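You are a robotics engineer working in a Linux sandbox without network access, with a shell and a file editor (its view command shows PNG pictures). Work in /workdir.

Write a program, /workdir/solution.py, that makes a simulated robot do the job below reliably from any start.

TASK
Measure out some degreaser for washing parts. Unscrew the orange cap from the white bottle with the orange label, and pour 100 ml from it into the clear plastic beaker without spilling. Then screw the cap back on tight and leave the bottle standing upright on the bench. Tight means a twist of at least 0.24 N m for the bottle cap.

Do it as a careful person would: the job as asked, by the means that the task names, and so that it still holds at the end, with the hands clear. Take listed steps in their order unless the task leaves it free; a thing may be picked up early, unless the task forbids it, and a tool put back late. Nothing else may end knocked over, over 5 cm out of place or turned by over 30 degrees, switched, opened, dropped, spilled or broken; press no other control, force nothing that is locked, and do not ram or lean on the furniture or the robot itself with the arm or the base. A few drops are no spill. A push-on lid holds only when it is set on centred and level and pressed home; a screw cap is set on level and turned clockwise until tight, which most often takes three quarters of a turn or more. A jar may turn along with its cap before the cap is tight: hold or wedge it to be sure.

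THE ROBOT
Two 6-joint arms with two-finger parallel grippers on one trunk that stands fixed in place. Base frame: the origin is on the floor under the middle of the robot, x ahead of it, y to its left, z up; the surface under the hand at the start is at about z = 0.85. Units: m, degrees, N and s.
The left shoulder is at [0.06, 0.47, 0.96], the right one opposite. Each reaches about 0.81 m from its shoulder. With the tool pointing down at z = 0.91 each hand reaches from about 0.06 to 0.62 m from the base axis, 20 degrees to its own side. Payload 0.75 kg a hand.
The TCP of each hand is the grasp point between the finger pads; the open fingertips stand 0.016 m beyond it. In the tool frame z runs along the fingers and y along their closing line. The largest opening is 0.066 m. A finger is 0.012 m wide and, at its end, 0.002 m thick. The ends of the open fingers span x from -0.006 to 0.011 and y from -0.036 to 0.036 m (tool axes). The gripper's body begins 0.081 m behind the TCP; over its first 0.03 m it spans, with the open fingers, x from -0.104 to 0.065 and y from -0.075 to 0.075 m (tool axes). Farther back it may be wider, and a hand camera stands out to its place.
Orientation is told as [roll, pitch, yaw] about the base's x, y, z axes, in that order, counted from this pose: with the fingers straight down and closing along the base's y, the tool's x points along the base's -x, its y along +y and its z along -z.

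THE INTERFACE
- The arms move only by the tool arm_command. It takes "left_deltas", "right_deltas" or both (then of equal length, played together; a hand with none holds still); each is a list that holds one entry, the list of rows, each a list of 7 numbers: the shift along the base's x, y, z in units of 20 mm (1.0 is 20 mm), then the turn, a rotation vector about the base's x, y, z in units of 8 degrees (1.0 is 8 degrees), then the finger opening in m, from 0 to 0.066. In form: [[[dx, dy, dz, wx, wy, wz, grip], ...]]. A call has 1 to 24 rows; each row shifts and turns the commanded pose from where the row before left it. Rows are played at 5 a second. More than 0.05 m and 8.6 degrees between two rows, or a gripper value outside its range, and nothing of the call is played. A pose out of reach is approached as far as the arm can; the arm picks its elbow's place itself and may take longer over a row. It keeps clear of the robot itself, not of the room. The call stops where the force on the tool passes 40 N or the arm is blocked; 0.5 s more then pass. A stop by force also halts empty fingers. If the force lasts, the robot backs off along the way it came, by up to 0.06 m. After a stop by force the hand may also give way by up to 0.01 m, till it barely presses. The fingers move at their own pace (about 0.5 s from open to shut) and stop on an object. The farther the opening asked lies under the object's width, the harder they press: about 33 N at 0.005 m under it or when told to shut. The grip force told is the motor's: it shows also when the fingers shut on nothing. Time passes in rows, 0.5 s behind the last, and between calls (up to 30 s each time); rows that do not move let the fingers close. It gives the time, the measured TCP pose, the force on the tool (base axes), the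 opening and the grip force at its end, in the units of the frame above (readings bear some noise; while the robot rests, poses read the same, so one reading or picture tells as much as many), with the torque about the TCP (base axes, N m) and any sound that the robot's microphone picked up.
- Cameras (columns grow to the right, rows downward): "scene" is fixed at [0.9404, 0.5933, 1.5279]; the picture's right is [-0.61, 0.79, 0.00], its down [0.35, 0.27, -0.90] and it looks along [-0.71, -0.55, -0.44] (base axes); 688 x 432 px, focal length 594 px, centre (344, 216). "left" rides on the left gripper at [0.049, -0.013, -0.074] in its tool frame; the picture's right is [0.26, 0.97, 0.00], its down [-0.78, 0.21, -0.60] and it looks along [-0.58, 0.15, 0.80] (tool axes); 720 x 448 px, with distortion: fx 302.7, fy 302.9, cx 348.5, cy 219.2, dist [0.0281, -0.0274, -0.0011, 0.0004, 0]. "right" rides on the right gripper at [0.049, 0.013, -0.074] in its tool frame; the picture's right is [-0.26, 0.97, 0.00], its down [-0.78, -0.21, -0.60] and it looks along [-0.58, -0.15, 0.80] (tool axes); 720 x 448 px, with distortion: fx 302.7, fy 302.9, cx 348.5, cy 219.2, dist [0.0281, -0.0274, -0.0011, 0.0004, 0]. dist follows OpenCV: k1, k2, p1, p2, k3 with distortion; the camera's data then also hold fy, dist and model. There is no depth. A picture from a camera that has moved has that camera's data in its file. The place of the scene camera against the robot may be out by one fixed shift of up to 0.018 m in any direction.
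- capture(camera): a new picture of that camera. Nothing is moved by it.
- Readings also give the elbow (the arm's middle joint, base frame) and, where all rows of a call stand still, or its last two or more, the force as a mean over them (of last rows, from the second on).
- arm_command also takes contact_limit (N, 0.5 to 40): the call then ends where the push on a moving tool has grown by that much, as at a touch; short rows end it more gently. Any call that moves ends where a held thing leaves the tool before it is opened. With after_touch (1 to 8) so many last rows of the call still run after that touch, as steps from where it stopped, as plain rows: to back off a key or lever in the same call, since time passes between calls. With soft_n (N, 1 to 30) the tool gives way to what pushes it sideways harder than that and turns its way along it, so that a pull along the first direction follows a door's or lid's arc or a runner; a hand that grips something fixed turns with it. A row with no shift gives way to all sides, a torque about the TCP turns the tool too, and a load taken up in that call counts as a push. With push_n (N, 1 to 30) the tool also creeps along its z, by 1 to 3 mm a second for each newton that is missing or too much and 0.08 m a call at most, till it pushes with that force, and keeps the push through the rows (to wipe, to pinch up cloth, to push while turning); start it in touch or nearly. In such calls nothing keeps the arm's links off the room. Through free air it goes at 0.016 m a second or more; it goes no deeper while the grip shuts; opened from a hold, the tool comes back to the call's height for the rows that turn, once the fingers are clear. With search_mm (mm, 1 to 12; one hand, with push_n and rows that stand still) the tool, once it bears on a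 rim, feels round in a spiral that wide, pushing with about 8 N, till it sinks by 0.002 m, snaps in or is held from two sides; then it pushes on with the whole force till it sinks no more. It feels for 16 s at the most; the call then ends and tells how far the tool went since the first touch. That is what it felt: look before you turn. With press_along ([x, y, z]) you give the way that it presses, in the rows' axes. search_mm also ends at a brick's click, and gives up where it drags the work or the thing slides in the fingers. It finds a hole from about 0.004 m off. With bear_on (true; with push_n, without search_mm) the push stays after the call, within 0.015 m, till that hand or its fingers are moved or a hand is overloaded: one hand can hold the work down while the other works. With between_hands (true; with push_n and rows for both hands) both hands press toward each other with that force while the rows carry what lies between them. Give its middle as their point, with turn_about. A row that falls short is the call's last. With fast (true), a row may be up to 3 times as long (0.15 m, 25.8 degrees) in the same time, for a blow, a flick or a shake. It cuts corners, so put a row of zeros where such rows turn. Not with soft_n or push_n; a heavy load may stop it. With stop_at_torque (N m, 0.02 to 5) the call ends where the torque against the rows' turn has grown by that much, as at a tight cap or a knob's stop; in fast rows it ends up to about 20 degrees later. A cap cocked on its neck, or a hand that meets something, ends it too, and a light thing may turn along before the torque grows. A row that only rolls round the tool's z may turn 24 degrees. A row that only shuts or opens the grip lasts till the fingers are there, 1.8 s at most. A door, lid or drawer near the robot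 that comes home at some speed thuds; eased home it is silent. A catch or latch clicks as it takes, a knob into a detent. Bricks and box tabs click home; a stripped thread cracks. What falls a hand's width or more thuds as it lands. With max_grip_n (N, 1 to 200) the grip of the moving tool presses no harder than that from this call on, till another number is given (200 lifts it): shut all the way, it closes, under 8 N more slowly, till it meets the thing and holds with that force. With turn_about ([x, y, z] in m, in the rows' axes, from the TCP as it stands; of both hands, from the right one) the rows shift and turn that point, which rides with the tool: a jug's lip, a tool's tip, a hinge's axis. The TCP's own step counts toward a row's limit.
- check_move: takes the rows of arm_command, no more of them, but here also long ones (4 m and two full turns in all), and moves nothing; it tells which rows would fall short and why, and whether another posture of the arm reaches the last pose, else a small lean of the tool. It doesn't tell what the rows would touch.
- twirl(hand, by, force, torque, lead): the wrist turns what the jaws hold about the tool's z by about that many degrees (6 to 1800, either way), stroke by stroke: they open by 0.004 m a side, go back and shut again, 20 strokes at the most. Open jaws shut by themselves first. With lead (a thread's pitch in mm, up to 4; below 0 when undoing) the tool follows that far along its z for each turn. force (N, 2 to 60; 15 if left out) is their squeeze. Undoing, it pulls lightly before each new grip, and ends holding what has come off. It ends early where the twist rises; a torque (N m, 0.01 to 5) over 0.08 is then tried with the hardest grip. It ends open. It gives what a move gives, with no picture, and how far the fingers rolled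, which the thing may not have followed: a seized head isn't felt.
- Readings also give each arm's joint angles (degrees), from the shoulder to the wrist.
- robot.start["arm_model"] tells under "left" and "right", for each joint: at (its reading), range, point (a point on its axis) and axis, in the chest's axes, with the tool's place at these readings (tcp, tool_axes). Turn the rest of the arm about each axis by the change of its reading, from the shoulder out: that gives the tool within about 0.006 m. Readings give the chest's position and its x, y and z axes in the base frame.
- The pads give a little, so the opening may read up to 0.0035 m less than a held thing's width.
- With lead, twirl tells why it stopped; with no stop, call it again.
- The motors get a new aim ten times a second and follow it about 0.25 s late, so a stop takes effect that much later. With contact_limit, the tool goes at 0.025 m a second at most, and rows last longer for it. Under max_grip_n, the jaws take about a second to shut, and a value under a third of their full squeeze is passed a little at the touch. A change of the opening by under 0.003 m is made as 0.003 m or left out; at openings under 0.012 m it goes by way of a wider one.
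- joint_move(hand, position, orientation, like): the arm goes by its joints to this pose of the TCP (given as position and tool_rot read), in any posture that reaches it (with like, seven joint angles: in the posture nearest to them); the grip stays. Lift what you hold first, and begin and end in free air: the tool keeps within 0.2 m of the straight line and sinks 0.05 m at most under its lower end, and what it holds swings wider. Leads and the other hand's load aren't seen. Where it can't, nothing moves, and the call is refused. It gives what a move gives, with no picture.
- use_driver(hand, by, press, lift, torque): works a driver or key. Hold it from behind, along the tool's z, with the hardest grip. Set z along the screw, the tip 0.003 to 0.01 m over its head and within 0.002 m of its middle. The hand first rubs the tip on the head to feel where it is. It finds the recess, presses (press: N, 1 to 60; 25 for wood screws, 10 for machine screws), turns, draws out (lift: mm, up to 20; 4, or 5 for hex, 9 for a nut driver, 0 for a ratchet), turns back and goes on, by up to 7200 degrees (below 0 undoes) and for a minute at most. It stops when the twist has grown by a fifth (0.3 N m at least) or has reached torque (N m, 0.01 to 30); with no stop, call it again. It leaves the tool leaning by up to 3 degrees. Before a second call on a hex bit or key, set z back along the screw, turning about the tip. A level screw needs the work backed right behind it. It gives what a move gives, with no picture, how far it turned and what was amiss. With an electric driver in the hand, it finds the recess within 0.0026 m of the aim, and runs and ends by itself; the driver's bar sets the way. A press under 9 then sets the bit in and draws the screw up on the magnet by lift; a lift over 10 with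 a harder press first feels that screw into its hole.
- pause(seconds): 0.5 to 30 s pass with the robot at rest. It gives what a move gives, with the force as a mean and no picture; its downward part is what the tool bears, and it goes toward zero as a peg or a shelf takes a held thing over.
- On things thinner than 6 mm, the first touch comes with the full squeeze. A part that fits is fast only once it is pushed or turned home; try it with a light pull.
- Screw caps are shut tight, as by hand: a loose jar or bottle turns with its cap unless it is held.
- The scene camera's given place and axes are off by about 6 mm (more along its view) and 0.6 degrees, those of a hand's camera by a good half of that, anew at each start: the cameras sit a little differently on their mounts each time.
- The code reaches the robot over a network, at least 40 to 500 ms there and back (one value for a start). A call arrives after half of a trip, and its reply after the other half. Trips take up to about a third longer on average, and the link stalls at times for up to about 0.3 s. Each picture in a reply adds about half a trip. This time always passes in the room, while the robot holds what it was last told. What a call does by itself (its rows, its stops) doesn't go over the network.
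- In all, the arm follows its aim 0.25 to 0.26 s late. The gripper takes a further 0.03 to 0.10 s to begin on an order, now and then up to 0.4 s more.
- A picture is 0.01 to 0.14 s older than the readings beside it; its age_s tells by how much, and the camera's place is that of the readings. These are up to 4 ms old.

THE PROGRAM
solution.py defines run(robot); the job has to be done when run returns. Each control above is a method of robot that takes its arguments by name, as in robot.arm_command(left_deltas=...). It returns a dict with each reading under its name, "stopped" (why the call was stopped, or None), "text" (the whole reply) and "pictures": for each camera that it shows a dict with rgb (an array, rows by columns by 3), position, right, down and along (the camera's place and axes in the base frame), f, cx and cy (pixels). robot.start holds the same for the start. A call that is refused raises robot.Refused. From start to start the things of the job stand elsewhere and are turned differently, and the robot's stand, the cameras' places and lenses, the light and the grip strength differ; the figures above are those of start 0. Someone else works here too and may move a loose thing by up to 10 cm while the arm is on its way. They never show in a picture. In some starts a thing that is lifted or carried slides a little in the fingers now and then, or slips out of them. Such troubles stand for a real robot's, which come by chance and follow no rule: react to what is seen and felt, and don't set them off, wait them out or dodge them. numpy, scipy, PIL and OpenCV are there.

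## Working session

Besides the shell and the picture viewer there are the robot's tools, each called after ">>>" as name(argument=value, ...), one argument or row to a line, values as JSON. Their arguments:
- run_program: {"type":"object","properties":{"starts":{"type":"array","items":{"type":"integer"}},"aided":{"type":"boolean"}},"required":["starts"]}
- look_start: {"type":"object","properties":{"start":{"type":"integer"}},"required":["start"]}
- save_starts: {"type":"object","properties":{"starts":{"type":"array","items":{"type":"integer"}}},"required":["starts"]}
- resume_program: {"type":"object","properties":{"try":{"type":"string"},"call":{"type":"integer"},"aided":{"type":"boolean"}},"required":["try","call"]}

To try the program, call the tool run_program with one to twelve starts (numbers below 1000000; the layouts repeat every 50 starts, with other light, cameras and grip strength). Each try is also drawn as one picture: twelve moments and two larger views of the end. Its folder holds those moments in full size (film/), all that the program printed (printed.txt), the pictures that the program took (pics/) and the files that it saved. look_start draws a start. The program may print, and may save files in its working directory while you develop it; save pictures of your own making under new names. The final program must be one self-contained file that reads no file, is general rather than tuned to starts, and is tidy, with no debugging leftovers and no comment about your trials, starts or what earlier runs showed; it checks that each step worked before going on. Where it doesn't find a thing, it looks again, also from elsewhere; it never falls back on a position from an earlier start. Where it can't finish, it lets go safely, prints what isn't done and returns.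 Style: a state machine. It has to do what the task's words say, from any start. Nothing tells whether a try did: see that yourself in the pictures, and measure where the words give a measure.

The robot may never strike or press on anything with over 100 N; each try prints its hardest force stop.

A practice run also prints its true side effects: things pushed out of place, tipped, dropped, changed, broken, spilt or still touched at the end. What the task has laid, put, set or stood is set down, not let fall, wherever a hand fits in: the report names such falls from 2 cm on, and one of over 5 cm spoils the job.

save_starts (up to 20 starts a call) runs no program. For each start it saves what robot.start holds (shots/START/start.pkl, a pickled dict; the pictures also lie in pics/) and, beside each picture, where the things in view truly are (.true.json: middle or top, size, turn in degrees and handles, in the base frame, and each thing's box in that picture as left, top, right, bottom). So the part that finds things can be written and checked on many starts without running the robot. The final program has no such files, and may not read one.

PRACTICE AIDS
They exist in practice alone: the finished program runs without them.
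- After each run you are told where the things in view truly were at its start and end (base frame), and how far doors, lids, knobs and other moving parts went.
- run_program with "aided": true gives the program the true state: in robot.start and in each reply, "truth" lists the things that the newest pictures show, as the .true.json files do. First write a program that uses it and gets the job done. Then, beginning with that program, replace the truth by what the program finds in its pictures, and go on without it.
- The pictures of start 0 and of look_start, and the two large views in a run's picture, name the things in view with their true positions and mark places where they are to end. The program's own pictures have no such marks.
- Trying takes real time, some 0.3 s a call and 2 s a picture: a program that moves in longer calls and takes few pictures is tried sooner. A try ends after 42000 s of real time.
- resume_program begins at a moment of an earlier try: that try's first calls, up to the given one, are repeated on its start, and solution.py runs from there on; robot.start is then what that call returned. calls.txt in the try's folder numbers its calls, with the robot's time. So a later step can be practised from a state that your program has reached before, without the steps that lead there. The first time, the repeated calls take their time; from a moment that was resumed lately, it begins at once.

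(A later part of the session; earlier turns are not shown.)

View /workdir/dev/v.png

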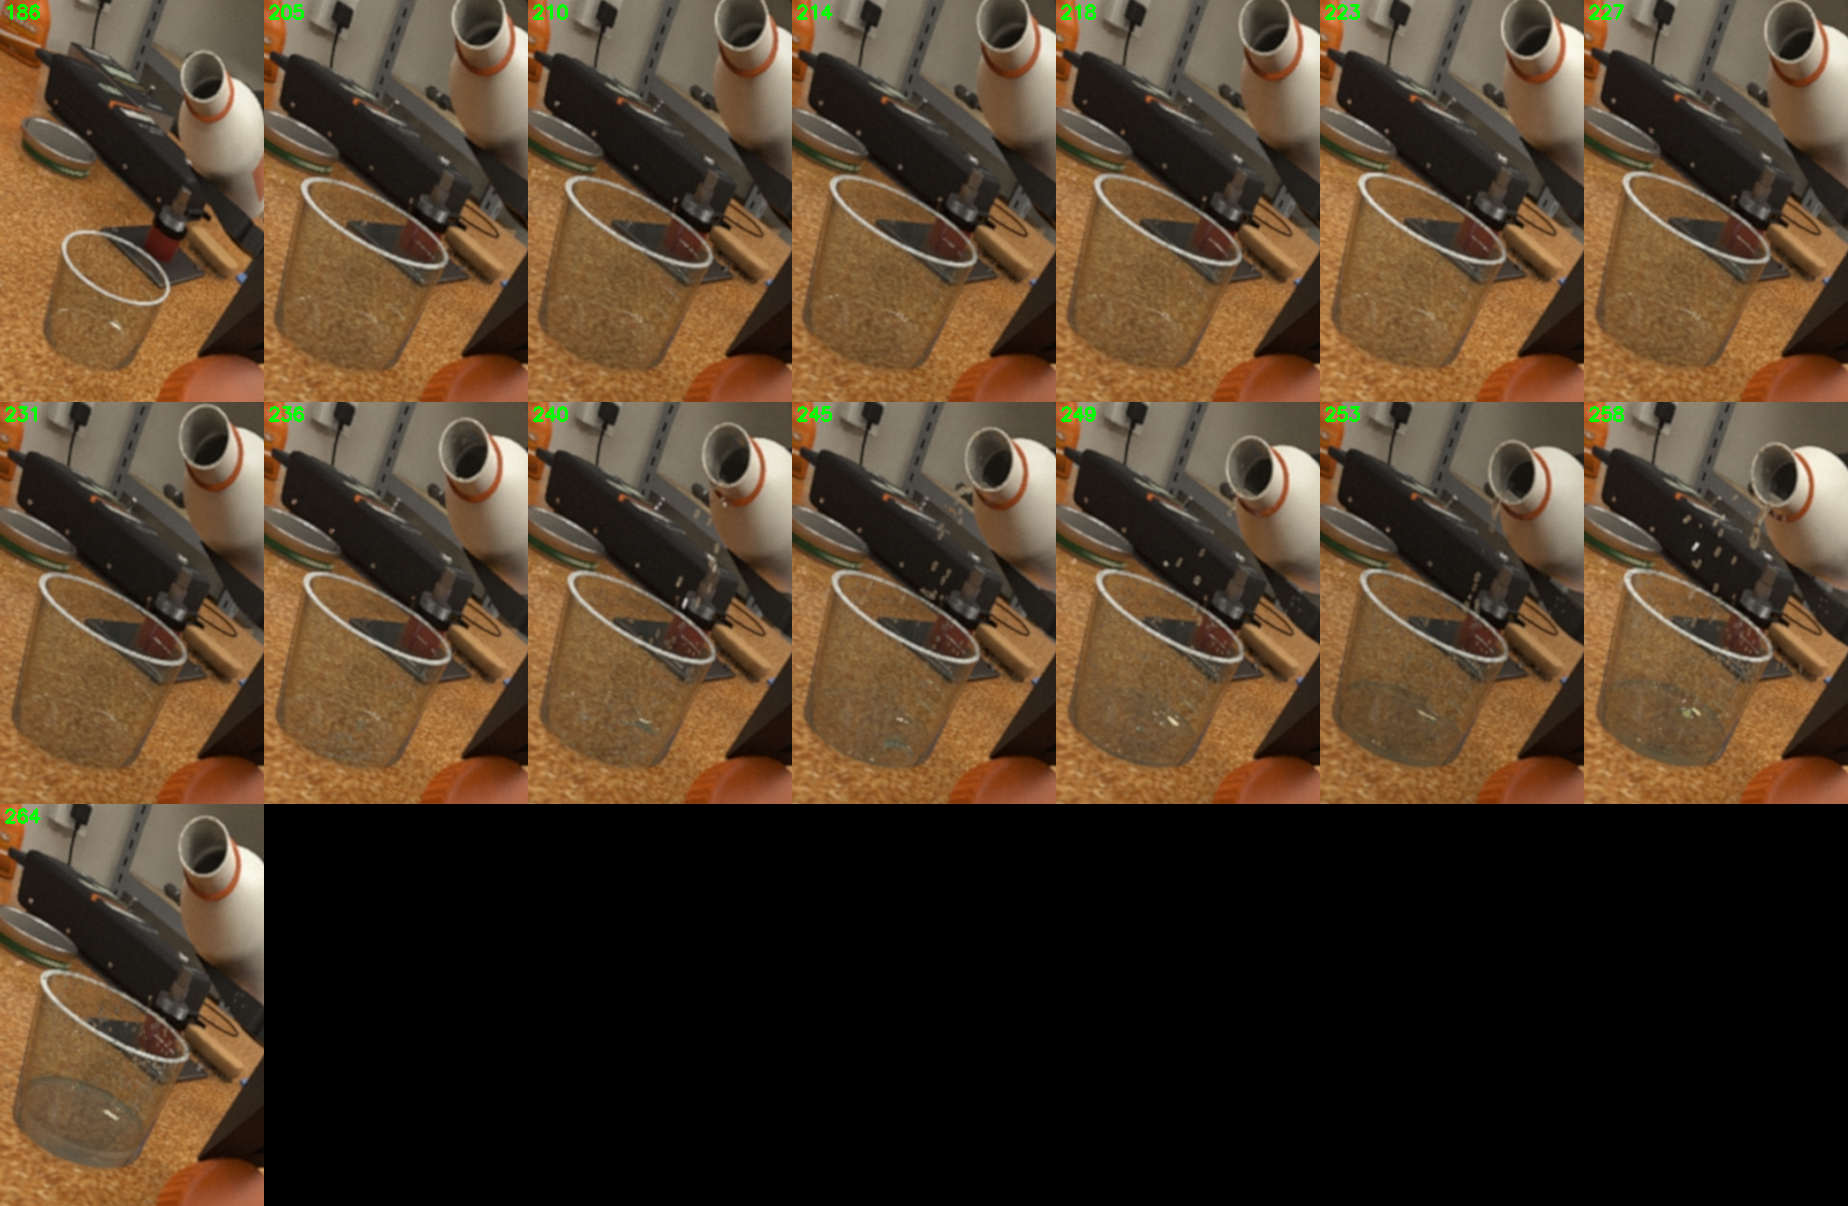

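```bash
cd /workdir; ls; ls src dev runs; cat src/a_head.py src/b_view.py
```

```text
dev
pics
runs
shots
solution.py
src
start0
dev:
calb.py
calf.py
camerr.py
e1.py
e2.py
e3.py
e3lib.py
e4.py
e5.py
e6.py
hook.py
jt.py
lib0.py
list.py
m_left0.png
m_left1.png
m_left2.png
m_right0.png
m_right1.png
m_right2.png
m_scene0.png
m_scene1.png
m_scene2.png
mk.sh
mont.py
res.sh
t.py
util.py
v.png
vis.py
vol.py
z.png
z.py

runs:
003_start3
004_start3
005_start14
006_start14
007_start14
008_start14
009_start14
010_start14
011_start14
012_start14
013_start14
014_start0
015_start0
016_start0
017_start0
018_start0
019_start0
020_start0
021_start0
022_start0
023_start0
024_start0
025_start0
026_start0
027_start0
028_start0
029_start0
030_start0
031_start0

src:
a_head.py
b_view.py
c_find.py
e_arms.py
f_plan.py
g_job.py
"""Pour 100 ml of degreaser from the capped bottle into the beaker, then close the bottle.

The right hand holds and tips the bottle. The left hand works the cap, and its camera
watches the level. The arms' readings are some degrees off, so every fine move is made
from what the camera of a hand sees. Lengths are in m, angles in degrees, volumes in ml.
"""
import math
from functools import cache, cached_property

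import cv2
import numpy as np
from scipy.optimize import least_squares
from scipy.spatial.transform import Rotation

UP = np.array([0.0, 0.0, 1.0])
BENCH = 0.85

# The things are solids of revolution: (height over the foot, radius).
BODY = ((0.0, 0.0308), (0.004, 0.0338), (0.126, 0.0338), (0.132, 0.0328), (0.163, 0.0156))
RING = ((0.1707, 0.0166), (0.1727, 0.0166))
NECK = ((0.1727, 0.014), (0.188, 0.014))
CAP = ((0.175, 0.017), (0.190, 0.017), (0.191, 0.016))
BODY_RADIUS, MOUTH, BORE, CAP_MIDDLE, CAP_TOP = 0.034, 0.188, 0.0128, 0.183, 0.191
BEAKER = ((0.0, 0.041), (0.090, 0.042))
BEAKER_TOP = ((0.088, 0.045), (0.090, 0.045))
RIM, RIM_RADIUS = 0.089, 0.0415


# ---------------------------------------------------------------- geometry

def norm(v):
    return float(np.linalg.norm(v))


def unit(v):
    return np.asarray(v, float) / norm(v)


def turn(vector):
    """Rotation matrix of a rotation vector."""
    return Rotation.from_rotvec(np.asarray(vector, float), degrees=True).as_matrix()


def turn_of(matrix):
    return Rotation.from_matrix(matrix).as_rotvec(degrees=True)


def swing(a, b):
    """The least rotation that takes direction a to direction b."""
    axis = np.cross(a, b)
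    return turn(axis / max(norm(axis), 1e-9) * angle(a, b))


def angle(a, b):
    return math.degrees(math.atan2(norm(np.cross(a, b)), float(np.dot(a, b))))


def heading(degrees):
    return np.array([math.cos(math.radians(degrees)), math.sin(math.radians(degrees)), 0.0])


def bearing(v):
    return math.degrees(math.atan2(v[1], v[0]))


def circle(height, radius, count=48):
    a = np.linspace(0, 2 * np.pi, count, endpoint=False)
    return np.c_[radius * np.cos(a), radius * np.sin(a), np.full(count, height)]


def finger(side, width):
    """The corners of a finger in the tool's frame."""
    sections = ((0.016, 0.006, 0.003), (-0.030, 0.016, 0.024), (-0.062, 0.024, 0.045))
    return np.array([(x, side * (width / 2 + y), z) for z, half, thick in sections for x in (-half, half) for y in (0, thick)])


class Pose:
    """A place p and axes R. For a thing, p is the middle of its foot and z its axis."""

    def __init__(self, p, R=None):
        self.p = np.array(p, float)
        self.R = np.eye(3) if R is None else np.array(R, float)

    def __matmul__(self, other):
        return Pose(self.place(other.p), self.R @ other.R)

    @property
    def axis(self):
        return self.R[:, 2]

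    @property
    def inverse(self):
        return Pose(-self.R.T @ self.p, self.R.T)

    def place(self, local):
        return np.asarray(local, float) @ self.R.T + self.p

    def at(self, height):
        return self.p + height * self.axis

    def shifted(self, by):
        return Pose(self.p + by, self.R)

    def turned(self, rotation, about=None):
        about = self.p if about is None else about
        return Pose(about + rotation @ (self.p - about), rotation @ self.R)


# ---------------------------------------------------------------- pictures

def blur(image, sigma):
    return cv2.GaussianBlur(image, (0, 0), sigma)


def sample(image, uv):
    """Values of an image at pixel places of any shape; places outside take the edge's."""
    flat = np.nan_to_num(uv.reshape(-1, 2)).astype(np.float32)
    rows = -(-len(flat) // 1024)
    grid = np.resize(flat, (rows, 1024, 2))
    values = cv2.remap(image, grid, None, cv2.INTER_LINEAR, borderMode=cv2.BORDER_REPLICATE)
    return values.reshape(-1, *image.shape[2:])[:len(flat)].reshape(uv.shape[:-1] + image.shape[2:])


class View:
    """A picture with its camera. Pixels where 'hidden' is set tell nothing."""

    def __init__(self, picture, tool=None, width=0.0):
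        self.rgb = picture["rgb"][..., :3].astype(np.float32)
        self.eye = np.array(picture["position"], float)
        self.axes = np.array([picture[k] for k in ("right", "down", "along")], float)
        self.focal = np.array([picture["f"], picture.get("fy", picture["f"])], float)
        self.centre = np.array([picture["cx"], picture["cy"]], float) - 0.5
        self.dist = np.array(picture.get("dist", np.zeros(5)), float)
        self.hidden = np.zeros(self.rgb.shape[:2], np.float32)
        self.tool, self.on_hand = tool, tool is not None
        self.doubt = 0.06 if self.on_hand else 0.01
        if self.on_hand:
            for side in (1, -1):
                self.hide(tool.place(finger(side, width)), 7)

    def pinhole(self, points):
        c = (np.asarray(points) - self.eye) @ self.axes.T
        return c[..., :2] / np.maximum(c[..., 2:], 1e-3)

    def project(self, points):
        xy = self.pinhole(points)
        x, y = np.moveaxis(xy / np.maximum(np.linalg.norm(xy, axis=-1, keepdims=True) / 4, 1), -1, 0)
        k1, k2, p1, p2, k3 = self.dist
        r = np.minimum(x * x + y * y, 2.2)
        gain = 1 + r * (k1 + r * (k2 + r * k3))
        bent = np.stack([x * gain + 2 * p1 * x * y + p2 * (r + 2 * x * x),
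                         y * gain + p1 * (r + 2 * y * y) + 2 * p2 * x * y], -1)
        return bent * self.focal + self.centre

    def rays(self, uv):
        flat = (np.reshape(uv, (-1, 1, 2)) - self.centre) / self.focal
        xy = cv2.undistortPoints(flat, np.eye(3), self.dist)[:, 0]
        rays = np.c_[xy, np.ones(len(xy))] @ self.axes
        return rays / np.linalg.norm(rays, axis=1, keepdims=True)

    def shows(self, uv, margin=2):
        rows, columns = self.hidden.shape
        inside = ((uv >= margin) & (uv <= np.array([columns, rows]) - 1 - margin)).all(-1)
        return inside & (sample(self.hidden, uv) < 0.5)

    def hide(self, points, margin=3):
        """Marks the convex outline of these points as hidden."""
        hull = cv2.convexHull(np.round(self.project(points)).astype(np.int32))
        cv2.fillConvexPoly(self.hidden, hull, 1.0)
        cv2.polylines(self.hidden, [hull], True, 1.0, 2 * margin)

    @cached_property
    def smooth(self):
        return blur(self.rgb, 0.7)

    @cached_property
    def redness(self):
        """High on the cap, ring and label; nil or less on the bench, on white and on black."""
        red, green, blue = np.moveaxis(self.smooth, 2, 0)
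        return red - green - 0.9 * np.maximum(green - blue, 0)

    @cached_property
    def orange(self):
        return self.redness / (self.smooth[..., 0] + 50)

    @cached_property
    def bright(self):
        return self.smooth.max(2)

    @cached_property
    def pale(self):
        """The log of the weakest colour: high on white things, low on the bench."""
        return np.log(self.smooth.min(2) + 20)

    @cached_property
    def tones(self):
        return np.dstack([np.log(self.smooth + 30), 2.5 * self.orange])


# ---------------------------------------------------------------- fitting outlines
# A contour is (points in the thing's frame, their outward normals in the picture, cue).
# A cue tells how much the picture looks like that contour along the normals.

def across(image, uv, normal, steps, width=1):
    tangent = normal[:, ::-1] * [1, -1]
    line = uv[:, None] + steps[None, :, None] * normal[:, None]
    return np.mean([sample(image, line + k * tangent[:, None]) for k in range(-width, width + 1)], 0)


def orange_edge(view, uv, normal, steps):
    light = sample(view.smooth, uv - 2 * normal)[:, :1] + 50
    return (across(view.redness, uv, normal, steps - 1.2) - across(view.redness, uv, normal, steps + 1.2)) / (0.1 * light)


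def any_edge(view, uv, normal, steps):
    step = across(view.tones, uv, normal, steps - 1.2, 3) - across(view.tones, uv, normal, steps + 1.2, 3)
    return np.linalg.norm(step, axis=-1) / 0.25


def dark_inside(view, uv, normal, steps):
    return (across(view.bright, uv, normal, steps + 1, 2) - across(view.bright, uv, normal, steps - 1, 2)) / 40


def white_line(view, uv, normal, steps):
    sides = np.maximum(across(view.pale, uv, normal, steps - 3, 2), across(view.pale, uv, normal, steps + 3, 2))
    return (across(view.pale, uv, normal, steps, 2) - sides) / 0.3


@cache
def surface(profile):
    heights, radii = np.array(profile).T
    levels = np.union1d(heights, np.arange(heights[0], heights[-1], 0.012))
    return np.vstack([circle(level, np.interp(level, heights, radii), 72) for level in levels])


def silhouette(view, pose, profile):
    """The corners of a convex part's outline, in order, in the thing's frame."""
    local = surface(profile)
    xy = view.pinhole(pose.place(local))
    near = np.linalg.norm(xy, axis=1) < 2
    if near.sum() < 3:
        return local[:3]
    return local[near][cv2.convexHull((xy[near] * 1000).astype(np.float32), returnPoints=False)[:, 0]]


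def outline(view, pose, profile, cue, count=64, behind=()):
    """The outline of a convex part, less what falls within the parts that 'behind' lists."""
    corners = silhouette(view, pose, profile)
    corners = np.vstack([corners, corners[0]])
    run = np.r_[0, np.cumsum(np.linalg.norm(np.diff(view.project(pose.place(corners)), axis=0), axis=1))] + 1e-9
    places = np.linspace(0, run[-1], count, endpoint=False)

    def along(where):
        return np.column_stack([np.interp(where % run[-1], run, corners[:, k]) for k in range(3)])

    points = along(places)
    tangent = view.project(pose.place(along(places + 1.5))) - view.project(pose.place(along(places - 1.5)))
    return trimmed(view, pose, (points, normals(view.project(pose.place(points)), tangent), cue), behind)


def hoop(view, pose, height, radius, cue, count=64, behind=()):
    """A circle round the thing's axis."""
    points = circle(height, radius, count)
    uv = view.project(pose.place(points))
    return trimmed(view, pose, (points, normals(uv, np.roll(uv, 1, 0) - np.roll(uv, -1, 0)), cue), behind)


def normals(uv, tangent, inside=None):
    normal = tangent[:, ::-1] * [1, -1] / np.maximum(np.linalg.norm(tangent, axis=1, keepdims=True), 1e-9)
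    return normal * np.sign(((uv - (uv.mean(0) if inside is None else inside)) * normal).sum())


def trimmed(view, pose, contour, profiles):
    points, normal, cue = contour
    uv = view.project(pose.place(points))
    keep = view.shows(uv)
    for profile in profiles:
        hull = view.project(pose.place(silhouette(view, pose, profile))).astype(np.float32)
        keep &= np.array([cv2.pointPolygonTest(hull, (float(u), float(v)), True) < -1.5 for u, v in uv])
    return points[keep], normal[keep], cue


def trace(view, pose, contours, reach):
    """For each contour point: where its cue peaks within reach pixels, and how surely."""
    steps = np.arange(-reach, reach + 0.01, 0.5)
    rows = []
    for points, normal, cue in contours:
        if len(points):
            uv = view.project(pose.place(points))
            response = cue(view, uv, normal, steps)
            best = np.clip((response * (1 - 0.3 * (steps / reach) ** 2)).argmax(1), 1, len(steps) - 2)
            before, peak, after = (response[np.arange(len(uv)), best + k] for k in (-1, 0, 1))
            offset = steps[best] + 0.5 * np.clip((after - before) / np.maximum(4 * peak - 2 * before - 2 * after, 1e-6), -1, 1)
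            rows.append(np.c_[points, normal, uv + offset[:, None] * normal, offset, np.clip(peak, 0, 1)])
    rows = np.vstack(rows) if rows else np.zeros((0, 9))
    return rows[:, :3], rows[:, 3:5], rows[:, 5:7], rows[:, 7], rows[:, 8]


def support(view, pose, contours):
    """The share of the contours that the picture bears out."""
    *_, offset, sure = trace(view, pose, contours, 3)
    return float(np.mean((abs(offset) < 1.5) * sure)) if len(sure) >= 12 else 0.0


def fit(view, pose, contours_of, pivot, reaches, slack=0.05, rise=0.05, lean=0.0, prior=None):
    """Moves a thing's pose till its contours lie on the picture's.

    slack, rise and lean tell how far the point at height 'pivot' may be off the prior's
    sideways and upward, and its axis off the prior's direction.
    """
    prior = pose if prior is None else prior
    for reach in reaches:
        points, normal, target, _, sure = trace(view, pose, contours_of(pose), reach)
        if len(points) < 8:
            break
        scale = max(0.6, reach / 4)

        def moved(x, start=pose):
            tilt = start.R @ [x[3], x[4], 0] if lean else np.zeros(3)
            return start.turned(turn(tilt), start.at(pivot)).shifted(x[:3] / 1000)

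        def misfit(x):
            trial = moved(x)
            miss = ((view.project(trial.place(points)) - target) * normal).sum(1) / scale
            drift = (trial.at(pivot) - prior.at(pivot)) / [slack, slack, rise]
            tilt = np.degrees(trial.axis - prior.axis) / lean if lean else x[3:]
            return np.r_[0.6 * sure * np.sign(miss) * np.sqrt(np.log1p(miss ** 2)), drift, tilt]

        pose = moved(least_squares(misfit, np.zeros(5), diff_step=None, max_nfev=12).x)
    return pose


def best_of(view, contours, trials, count=1):
    """The trial poses at which the picture bears the contours out best, give or take two pixels."""
    places, axes = np.array([t.p for t in trials]), np.array([t.R for t in trials])
    score = np.zeros(len(trials))
    for points, normal, cue in contours:
        if len(points):
            uv = view.project(np.einsum("nij,mj->nmi", axes, points) + places[:, None]).reshape(-1, 2)
            response = cue(view, uv, np.tile(normal, (len(trials), 1)), np.array([-1.5, 0, 1.5])).max(1)
            score += (np.clip(response, 0, 1) * view.shows(uv)).reshape(len(trials), -1).mean(1)
    return [trials[k] for k in np.argsort(-score)[:count]]


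def leaned(pose, pivot, most, step):
    """The pose, leaned every way about the point at height 'pivot'."""
    steps = np.arange(-most, most + 0.01, step)
    return [pose.turned(turn(pose.R @ [a, b, 0]), pose.at(pivot))
            for a in steps for b in steps if math.hypot(a, b) <= most + step / 2]


def slid(view, pose, pivot, most):
    """The pose, shifted every way across the line of sight, in steps of a few pixels."""
    sight = pose.at(pivot) - view.eye
    side = unit(np.cross(sight, view.axes[1]))
    down = unit(np.cross(sight, side))
    steps = np.arange(-most, most + 1e-6, max(2.5 * norm(sight) / view.focal[0], most / 20))
    return [pose.shifted(a * side + b * down) for a in steps for b in steps]
```

```bash
cd /workdir; cat src/c_find.py src/e_arms.py
```

```text
# ---------------------------------------------------------------- finding the things

def body(view, pose, top):
    points, normal, cue = outline(view, pose, BODY, any_edge, 140, [top])
    keep = points[:, 2] < BODY[-1][0] - 0.002
    return points[keep], normal[keep], cue


def from_below(view, pose):
    return (view.eye - pose.at(BODY[-1][0])) @ pose.axis < 0


def closed_bottle(view, pose):
    top = RING[:1] + CAP
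    return [outline(view, pose, top, orange_edge, 56, [BODY] if from_below(view, pose) else []),
            body(view, pose, top)]


def open_bottle(view, pose):
    if from_below(view, pose):
        return [outline(view, pose, RING, orange_edge, 48, [BODY, NECK]), body(view, pose, RING + NECK[1:])]
    return [outline(view, pose, RING, orange_edge, 48, [NECK]), body(view, pose, RING + NECK[1:]),
            hoop(view, pose, MOUTH, BORE, dark_inside, 32)]


def loose_cap(view, pose):
    return [outline(view, pose, CAP, orange_edge, 72)]


def beaker(view, pose):
    return [hoop(view, pose, RIM, RIM_RADIUS, white_line, 72), outline(view, pose, BEAKER, any_edge, 96, [BEAKER_TOP])]


def orange_spots(view):
    """Places of what could be the cap, judged by colour and size."""
    spots = []
    for level in (0.085, 0.13, 0.18):
        mask = cv2.morphologyEx((view.orange > level).astype(np.uint8), cv2.MORPH_OPEN, np.ones((3, 3)))
        for edge in cv2.findContours(mask, cv2.RETR_EXTERNAL, cv2.CHAIN_APPROX_NONE)[0]:
            if cv2.contourArea(edge) > 60:
                rays = view.rays(edge[:, 0].astype(float))
                middle = unit(rays.max(0) + rays.min(0))
                spot = view.eye + middle * 0.0195 / np.linalg.norm(np.cross(rays, middle), axis=1).max()
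                if all(norm(spot - other) > 0.06 * norm(spot - view.eye) for other in spots):
                    spots.append(spot)
    return spots


def whiteness(view, pose):
    """The share of the bottle's shoulder, on the camera's side, that looks white."""
    points = pose.place(np.vstack([circle(0.140, 0.028, 24), circle(0.148, 0.024, 24)]))
    outward = points - pose.at(0.144)
    uv = view.project(points[outward @ (view.eye - pose.at(0.144)) > 0])
    colours = sample(view.smooth, uv[view.shows(uv)]) if view.shows(uv).sum() > 5 else np.zeros((1, 3))
    return float(np.mean((colours.min(1) > 0.62 * colours.max(1)) & (colours.max(1) > 60)))


def find_bottle(view):
    """The pose of the capped bottle standing in view, or None."""
    best, found = 0.0, None
    for spot in orange_spots(view):
        distance, rise = norm(spot - view.eye), BENCH + CAP_MIDDLE - spot[2]
        if abs(rise) > 0.03 + 0.15 * distance:
            continue
        if not view.on_hand:
            spot = spot + (spot - view.eye) * rise / (spot - view.eye)[2]
        if not in_work_area(spot):
            continue
        prior, rise = Pose([spot[0], spot[1], BENCH]), view.doubt * (distance + 0.25)
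        pose = fit(view, Pose(spot - CAP_MIDDLE * UP), lambda p: closed_bottle(view, p)[:1], CAP_MIDDLE,
                   (7, 4, 2), 0.3, rise, prior=prior)
        if support(view, pose, closed_bottle(view, pose)[:1]) < 0.3:
            continue
        if view.on_hand:
            pose = best_of(view, closed_bottle(view, pose)[1:], leaned(pose, CAP_MIDDLE, 12, 1.5))[0]
        pose = fit(view, pose, lambda p: closed_bottle(view, p), CAP_MIDDLE,
                   (6, 4, 3, 2) if view.on_hand else (4, 3, 2), 0.3, rise, 8 if view.on_hand else 0.5, prior)
        contours = closed_bottle(view, pose)
        cap, white = (support(view, pose, [c]) for c in contours)
        merit = cap + white + whiteness(view, pose)
        if len(contours[0][0]) >= 28 and cap > 0.65 and white > 0.4 and merit > max(best, 2.15):
            best, found = merit, pose
    return found


def in_work_area(point):
    return 0.18 < point[0] < 0.72 and -0.45 < point[1] < 0.40


def find_beaker(view, near=None):
    """The pose of the beaker, by its white rim; None if it isn't in view."""
    ridges = np.clip((blur(view.pale, 0.8) - blur(view.pale, 2.5)) / 0.15, -0.5, 1) * (1 - view.hidden)
    ridges = blur(ridges, 0.8)
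    spans = ((0.2, 0.7), (-0.42, 0.25)) if near is None else [(c - 0.13, c + 0.13) for c in near[:2]]
    heights = np.arange(-0.03, 0.031, 0.01) if view.on_hand else [0.0]
    grid = np.stack(np.meshgrid(*(np.arange(a, b, 0.003) for a, b in spans), BENCH + np.array(heights)), -1).reshape(-1, 3)
    grid = grid[view.shows(view.project(grid + RIM * UP), 0)]
    if not len(grid):
        return None
    score = 0
    for point in circle(RIM, RIM_RADIUS, 28):
        score = score + sample(ridges, view.project(grid + point))
    best, found = 0.0, None
    for _ in range(5):
        pose = prior = Pose(grid[score.argmax()])
        score[np.linalg.norm(grid - pose.p, axis=1) < 0.02] = -np.inf
        rise = view.doubt * norm(pose.p - view.eye)
        pose = fit(view, pose, lambda p: beaker(view, p)[:1], RIM, (5, 3, 2), 0.05, rise, 4 if view.on_hand else 0.5, prior)
        rim = beaker(view, pose)[:1]
        inner, outer = ([hoop(view, pose, RIM, RIM_RADIUS * k, white_line, 72)] for k in (0.8, 1.2))
        merit = support(view, pose, rim) - 0.5 * (support(view, pose, inner) + support(view, pose, outer))
        if len(rim[0][0]) >= 30 and merit > best:
            best, found = merit, pose
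    return found if best > (0.6 if view.on_hand else 0.4) else None


def refind(view, guess, contours_of, pivot, slide=0.012, lean=6.0):
    """The pose of a thing that is known to lie about at 'guess', and the support of each contour."""
    pose = best_of(view, contours_of(view, guess), slid(view, guess, pivot, slide))[0]
    pose = fit(view, pose, lambda p: contours_of(view, p), pivot, (6, 4), slide, slide, lean, guess)
    pose = best_of(view, contours_of(view, pose), leaned(pose, pivot, lean, 1.0))[0]
    pose = fit(view, pose, lambda p: contours_of(view, p), pivot, (4, 3, 2, 2), slide, slide, lean, guess)
    return pose, [support(view, pose, [contour]) for contour in contours_of(view, pose)]


def track_bottle(view, guess):
    """The capped bottle, looked for first where it is thought to be and then all over the picture."""
    if view.shows(view.project(guess.at(CAP_MIDDLE))):
        pose, (cap, white) = refind(view, guess, closed_bottle, CAP_MIDDLE, 0.015)
        if cap > 0.8 and white > 0.6:
            return pose
    return find_bottle(view)


def finger_edges(view, tool):
    """The edges of the open fingers' ends, as the hand's own camera sees them."""
    contours = []
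    for side in (1, -1):
        outer, inner = np.array([[0.0055, side * 0.0352, 0.0224], [-0.0055, side * 0.0352, 0.0224]])
        lines = (outer + np.outer(np.linspace(0.002, 0.030, 24), [0.221, side * 0.374, -1]),
                 outer + np.outer(np.linspace(0.15, 0.85, 8), inner - outer),
                 inner + np.outer(np.linspace(0.003, 0.035, 24), [-0.196, 0, -1]))
        middle = view.project(tool.place([0, side * 0.042, -0.01]))
        for points in lines:
            uv = view.project(tool.place(points))
            contours.append((points, normals(uv, np.gradient(uv, axis=0), middle)))
    return [(*map(np.vstack, zip(*contours)), dark_inside)]


def camera_error(view, tool):
    """How far a hand's camera sits from its given place (tool axes), and how well the picture bears that out."""
    steps = np.arange(-0.010, 0.0101, 0.001)
    trials = [tool.shifted(tool.R @ [x, y, z]) for x in steps for y in steps for z in (-0.005, 0, 0.005)]
    seen = best_of(view, finger_edges(view, tool), trials)[0]
    seen = fit(view, seen, lambda p: finger_edges(view, p), 0, (8, 5, 3, 2), 0.005, 0.005, prior=tool)
    return -tool.inverse.place(seen.p), support(view, seen, finger_edges(view, seen))


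# ---------------------------------------------------------------- arms

SHOULDER = {"left": np.array([0.06, 0.47, 0.96]), "right": np.array([0.06, -0.47, 0.96])}
UPPER_ARM, FOREARM, HAND, ELBOW_SET = 0.3059, 0.300, 0.200, 11.31
JOINT_LIMITS = np.array([(-175, 175), (-104, 70), (-90, 90), (22, 178), (-175, 175), (-105, 126), (-175, 175)])
WRIST_BEND = {"left": 1, "right": -1}
DOWN = np.diag([-1.0, 1.0, -1.0])
OPEN = 0.066


class Setback(Exception):
    """A step did not work."""


def pointing(azimuth, pitch, roll=0.0):
    """Tool axes with the fingers toward 'azimuth', 'pitch' below level, rolled about their own line."""
    return turn(azimuth * UP) @ turn([0, pitch - 90, 0]) @ DOWN @ turn(roll * UP)


def told(axes):
    """Tool axes as the robot tells them: roll, pitch and yaw."""
    m = axes @ DOWN
    yaw = bearing(m[:, 0])
    m = turn(-yaw * UP) @ m
    return [bearing([m[1, 1], -m[1, 2]]), bearing([m[0, 0], -m[2, 0]]), yaw]


def joints_for(side, pose):
    """The joint angles at a tool pose, in the posture that this arm works in; None if out of reach."""
    wrist = pose.at(-HAND) - SHOULDER[side]
    cosine = (wrist @ wrist - UPPER_ARM ** 2 - FOREARM ** 2) / (2 * UPPER_ARM * FOREARM)
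    if abs(cosine) > 1:
        return None
    elbow = math.acos(cosine)
    upper = angle(wrist, UP) - math.degrees(math.atan2(FOREARM * math.sin(elbow), UPPER_ARM + FOREARM * cosine))
    forearm = turn(bearing(wrist) * UP) @ turn([0, upper + math.degrees(elbow), 0])
    hand = forearm.T @ pose.R
    twist, bend, roll = bearing(hand[:, 2]), angle(hand[:, 2], UP), bearing(hand[2] * [-1, 1, 0])
    if WRIST_BEND[side] < 0:
        twist, bend, roll = twist + 180, -bend, roll + 180
    mirror = -WRIST_BEND[side]
    angles = [mirror * bearing(wrist), upper - ELBOW_SET, 0, math.degrees(elbow) + ELBOW_SET, mirror * twist, bend, mirror * roll]
    return (np.array(angles) + 180) % 360 - 180


def room(side, pose):
    """Degrees left at a tool pose to the nearest joint limit, or to a straight wrist, where the arm sticks."""
    angles = joints_for(side, pose)
    if angles is None:
        return -90.0
    return min((angles - JOINT_LIMITS[:, 0]).min(), (JOINT_LIMITS[:, 1] - angles).min(),
               abs(angles[5]) - 6, 110 - abs(angles[4]))


def between(a, b, count):
    """Poses along the straight way from a to b."""
    spin = turn_of(b.R @ a.R.T)
    return [Pose(a.p + t * (b.p - a.p), turn(t * spin) @ a.R) for t in np.linspace(0, 1, count)]


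class Arm:
    """One arm. Its soft joints leave the tool off its aim, so goals are reached by the readings."""

    def __init__(self, rig, side):
        self.rig, self.side = rig, side
        self.aim = self.pose
        self.opening = OPEN if self.read("grip_force") < 5 else 0.0
        self.camera_error, self.camera_known = np.zeros(3), 0.5

    def read(self, name):
        return self.rig.readings[f"{self.side}_{name}"]

    @property
    def pose(self):
        return Pose(self.read("position"), Rotation.from_euler("xyz", self.read("tool_rot"), degrees=True).as_matrix() @ DOWN)

    @property
    def width(self):
        return self.read("gripper_width")

    @property
    def wrist(self):
        return self.read("joint angles")[6]

    def look(self):
        """A picture of this hand's camera, whose true place is taken from where it sees the open fingers."""
        self.rig.call("pause", seconds=0.5)
        picture, tool = self.rig.picture(self.side), self.pose
        if self.camera_known < 0.85 and self.opening == OPEN and self.width > OPEN - 0.0005:
            error, known = camera_error(View(picture), tool)
            if known > self.camera_known:
                self.camera_error, self.camera_known = error, known
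        return View({**picture, "position": picture["position"] + tool.R @ self.camera_error}, tool, self.width)

    def follow(self, steps, **options):
        """Shifts and turns the aim by a (shift, spin) for each row. False if the arm was stopped or fell short."""
        rows = [[float(x) for x in (*np.divide(shift, 0.02), *np.divide(spin, 8), self.opening)] for shift, spin in steps]
        for done in range(0, len(rows), 24):
            reply = self.rig.call("arm_command", **{f"{self.side}_deltas": [rows[done:done + 24]]}, **options)
            if reply["stopped"] or "out of reach" in reply["text"]:
                self.aim = self.pose
                return False
        for shift, spin in steps:
            self.aim = self.aim.turned(turn(spin)).shifted(shift)
        return True

    def play(self, shift, spin, count, **options):
        return self.follow([(np.divide(shift, count), np.divide(spin, count))] * count, **options)

    def nudge(self, shift, spin=(0.0, 0.0, 0.0), pace=0.01, **options):
        """Moves the aim by 'pace' a row at most."""
        count = math.ceil(max(norm(shift) / pace, norm(spin) / min(8.0, 400 * pace), 1))
        return self.play(shift, spin, count, **options)

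    def go(self, goal, pace=0.02, within=0.004, tries=4):
        """Goes straight to a pose in free air, till the readings lie within so much of it."""
        for _ in range(tries):
            shift, spin = goal.p - self.pose.p, turn_of(goal.R @ self.pose.R.T)
            if norm(shift) < within and norm(spin) < 400 * within:
                break
            if not self.nudge(shift, spin, pace):
                raise Setback(f"the {self.side} arm was stopped on its way")

    def flex(self, shift):
        """The step that moves the tool sideways by the wrist alone, whose light joints follow finer than the arm's."""
        lever = HAND * self.aim.axis
        spin = np.degrees(np.cross(lever, shift)) / HAND ** 2
        return np.cross(np.radians(spin), lever), spin

    def steer(self, shift):
        """Moves the tool a little sideways, till the readings have gone that far or something holds it."""
        goal, asked = self.pose.p + shift, np.zeros(3)
        for _ in range(6):
            step = self.flex(goal - self.pose.p)
            if norm(step[0]) < 0.0005 or norm(asked) > norm(shift) + 0.002:
                break
            self.follow([step])
            asked += step[0]

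    def wiggle(self, advance, width, count=24):
        """Moves along the tool's z and meanwhile to and fro, in ever other directions."""
        phase = np.linspace(0, np.pi, count + 1)[:, None]
        places = width * np.sin(phase * count / 3) * (np.cos(phase) * self.aim.R[:, 0] + np.sin(phase) * self.aim.R[:, 1])
        steps = [self.flex(step) for step in np.diff(places, axis=0)]
        return self.follow([(shift + self.aim.axis * advance / count, spin) for shift, spin in steps])

    def roll(self, degrees, advance=0.0, rate=20.0, **options):
        """Turns the wrist alone about the tool's z and moves along it."""
        return self.play(advance * self.aim.axis, degrees * self.aim.axis, math.ceil(abs(degrees) / rate), **options)

    def swing_to(self, goal):
        """Goes by the joints, which also gets the wrist into its working posture."""
        self.rig.call("joint_move", hand=self.side, position=goal.p.tolist(), orientation=told(goal.R),
                      like=joints_for(self.side, goal).tolist())
        self.aim = goal

    def grip(self, opening):
        self.opening = opening
        self.play(np.zeros(3), np.zeros(3), 3)


class Rig:
    """The robot with its latest readings."""

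    def __init__(self, robot):
        self.robot, self.readings = robot, dict(robot.start)
        self.left, self.right = Arm(self, "left"), Arm(self, "right")

    def call(self, name, **arguments):
        try:
            reply = getattr(self.robot, name)(**arguments)
        except self.robot.Refused as refusal:
            raise Setback(f"{name} was refused: {refusal}") from None
        self.readings.update(reply)
        return reply

    def picture(self, camera):
        return self.call("capture", camera=camera)["pictures"][camera]

    def scene(self):
        return View(self.picture("scene"))
```

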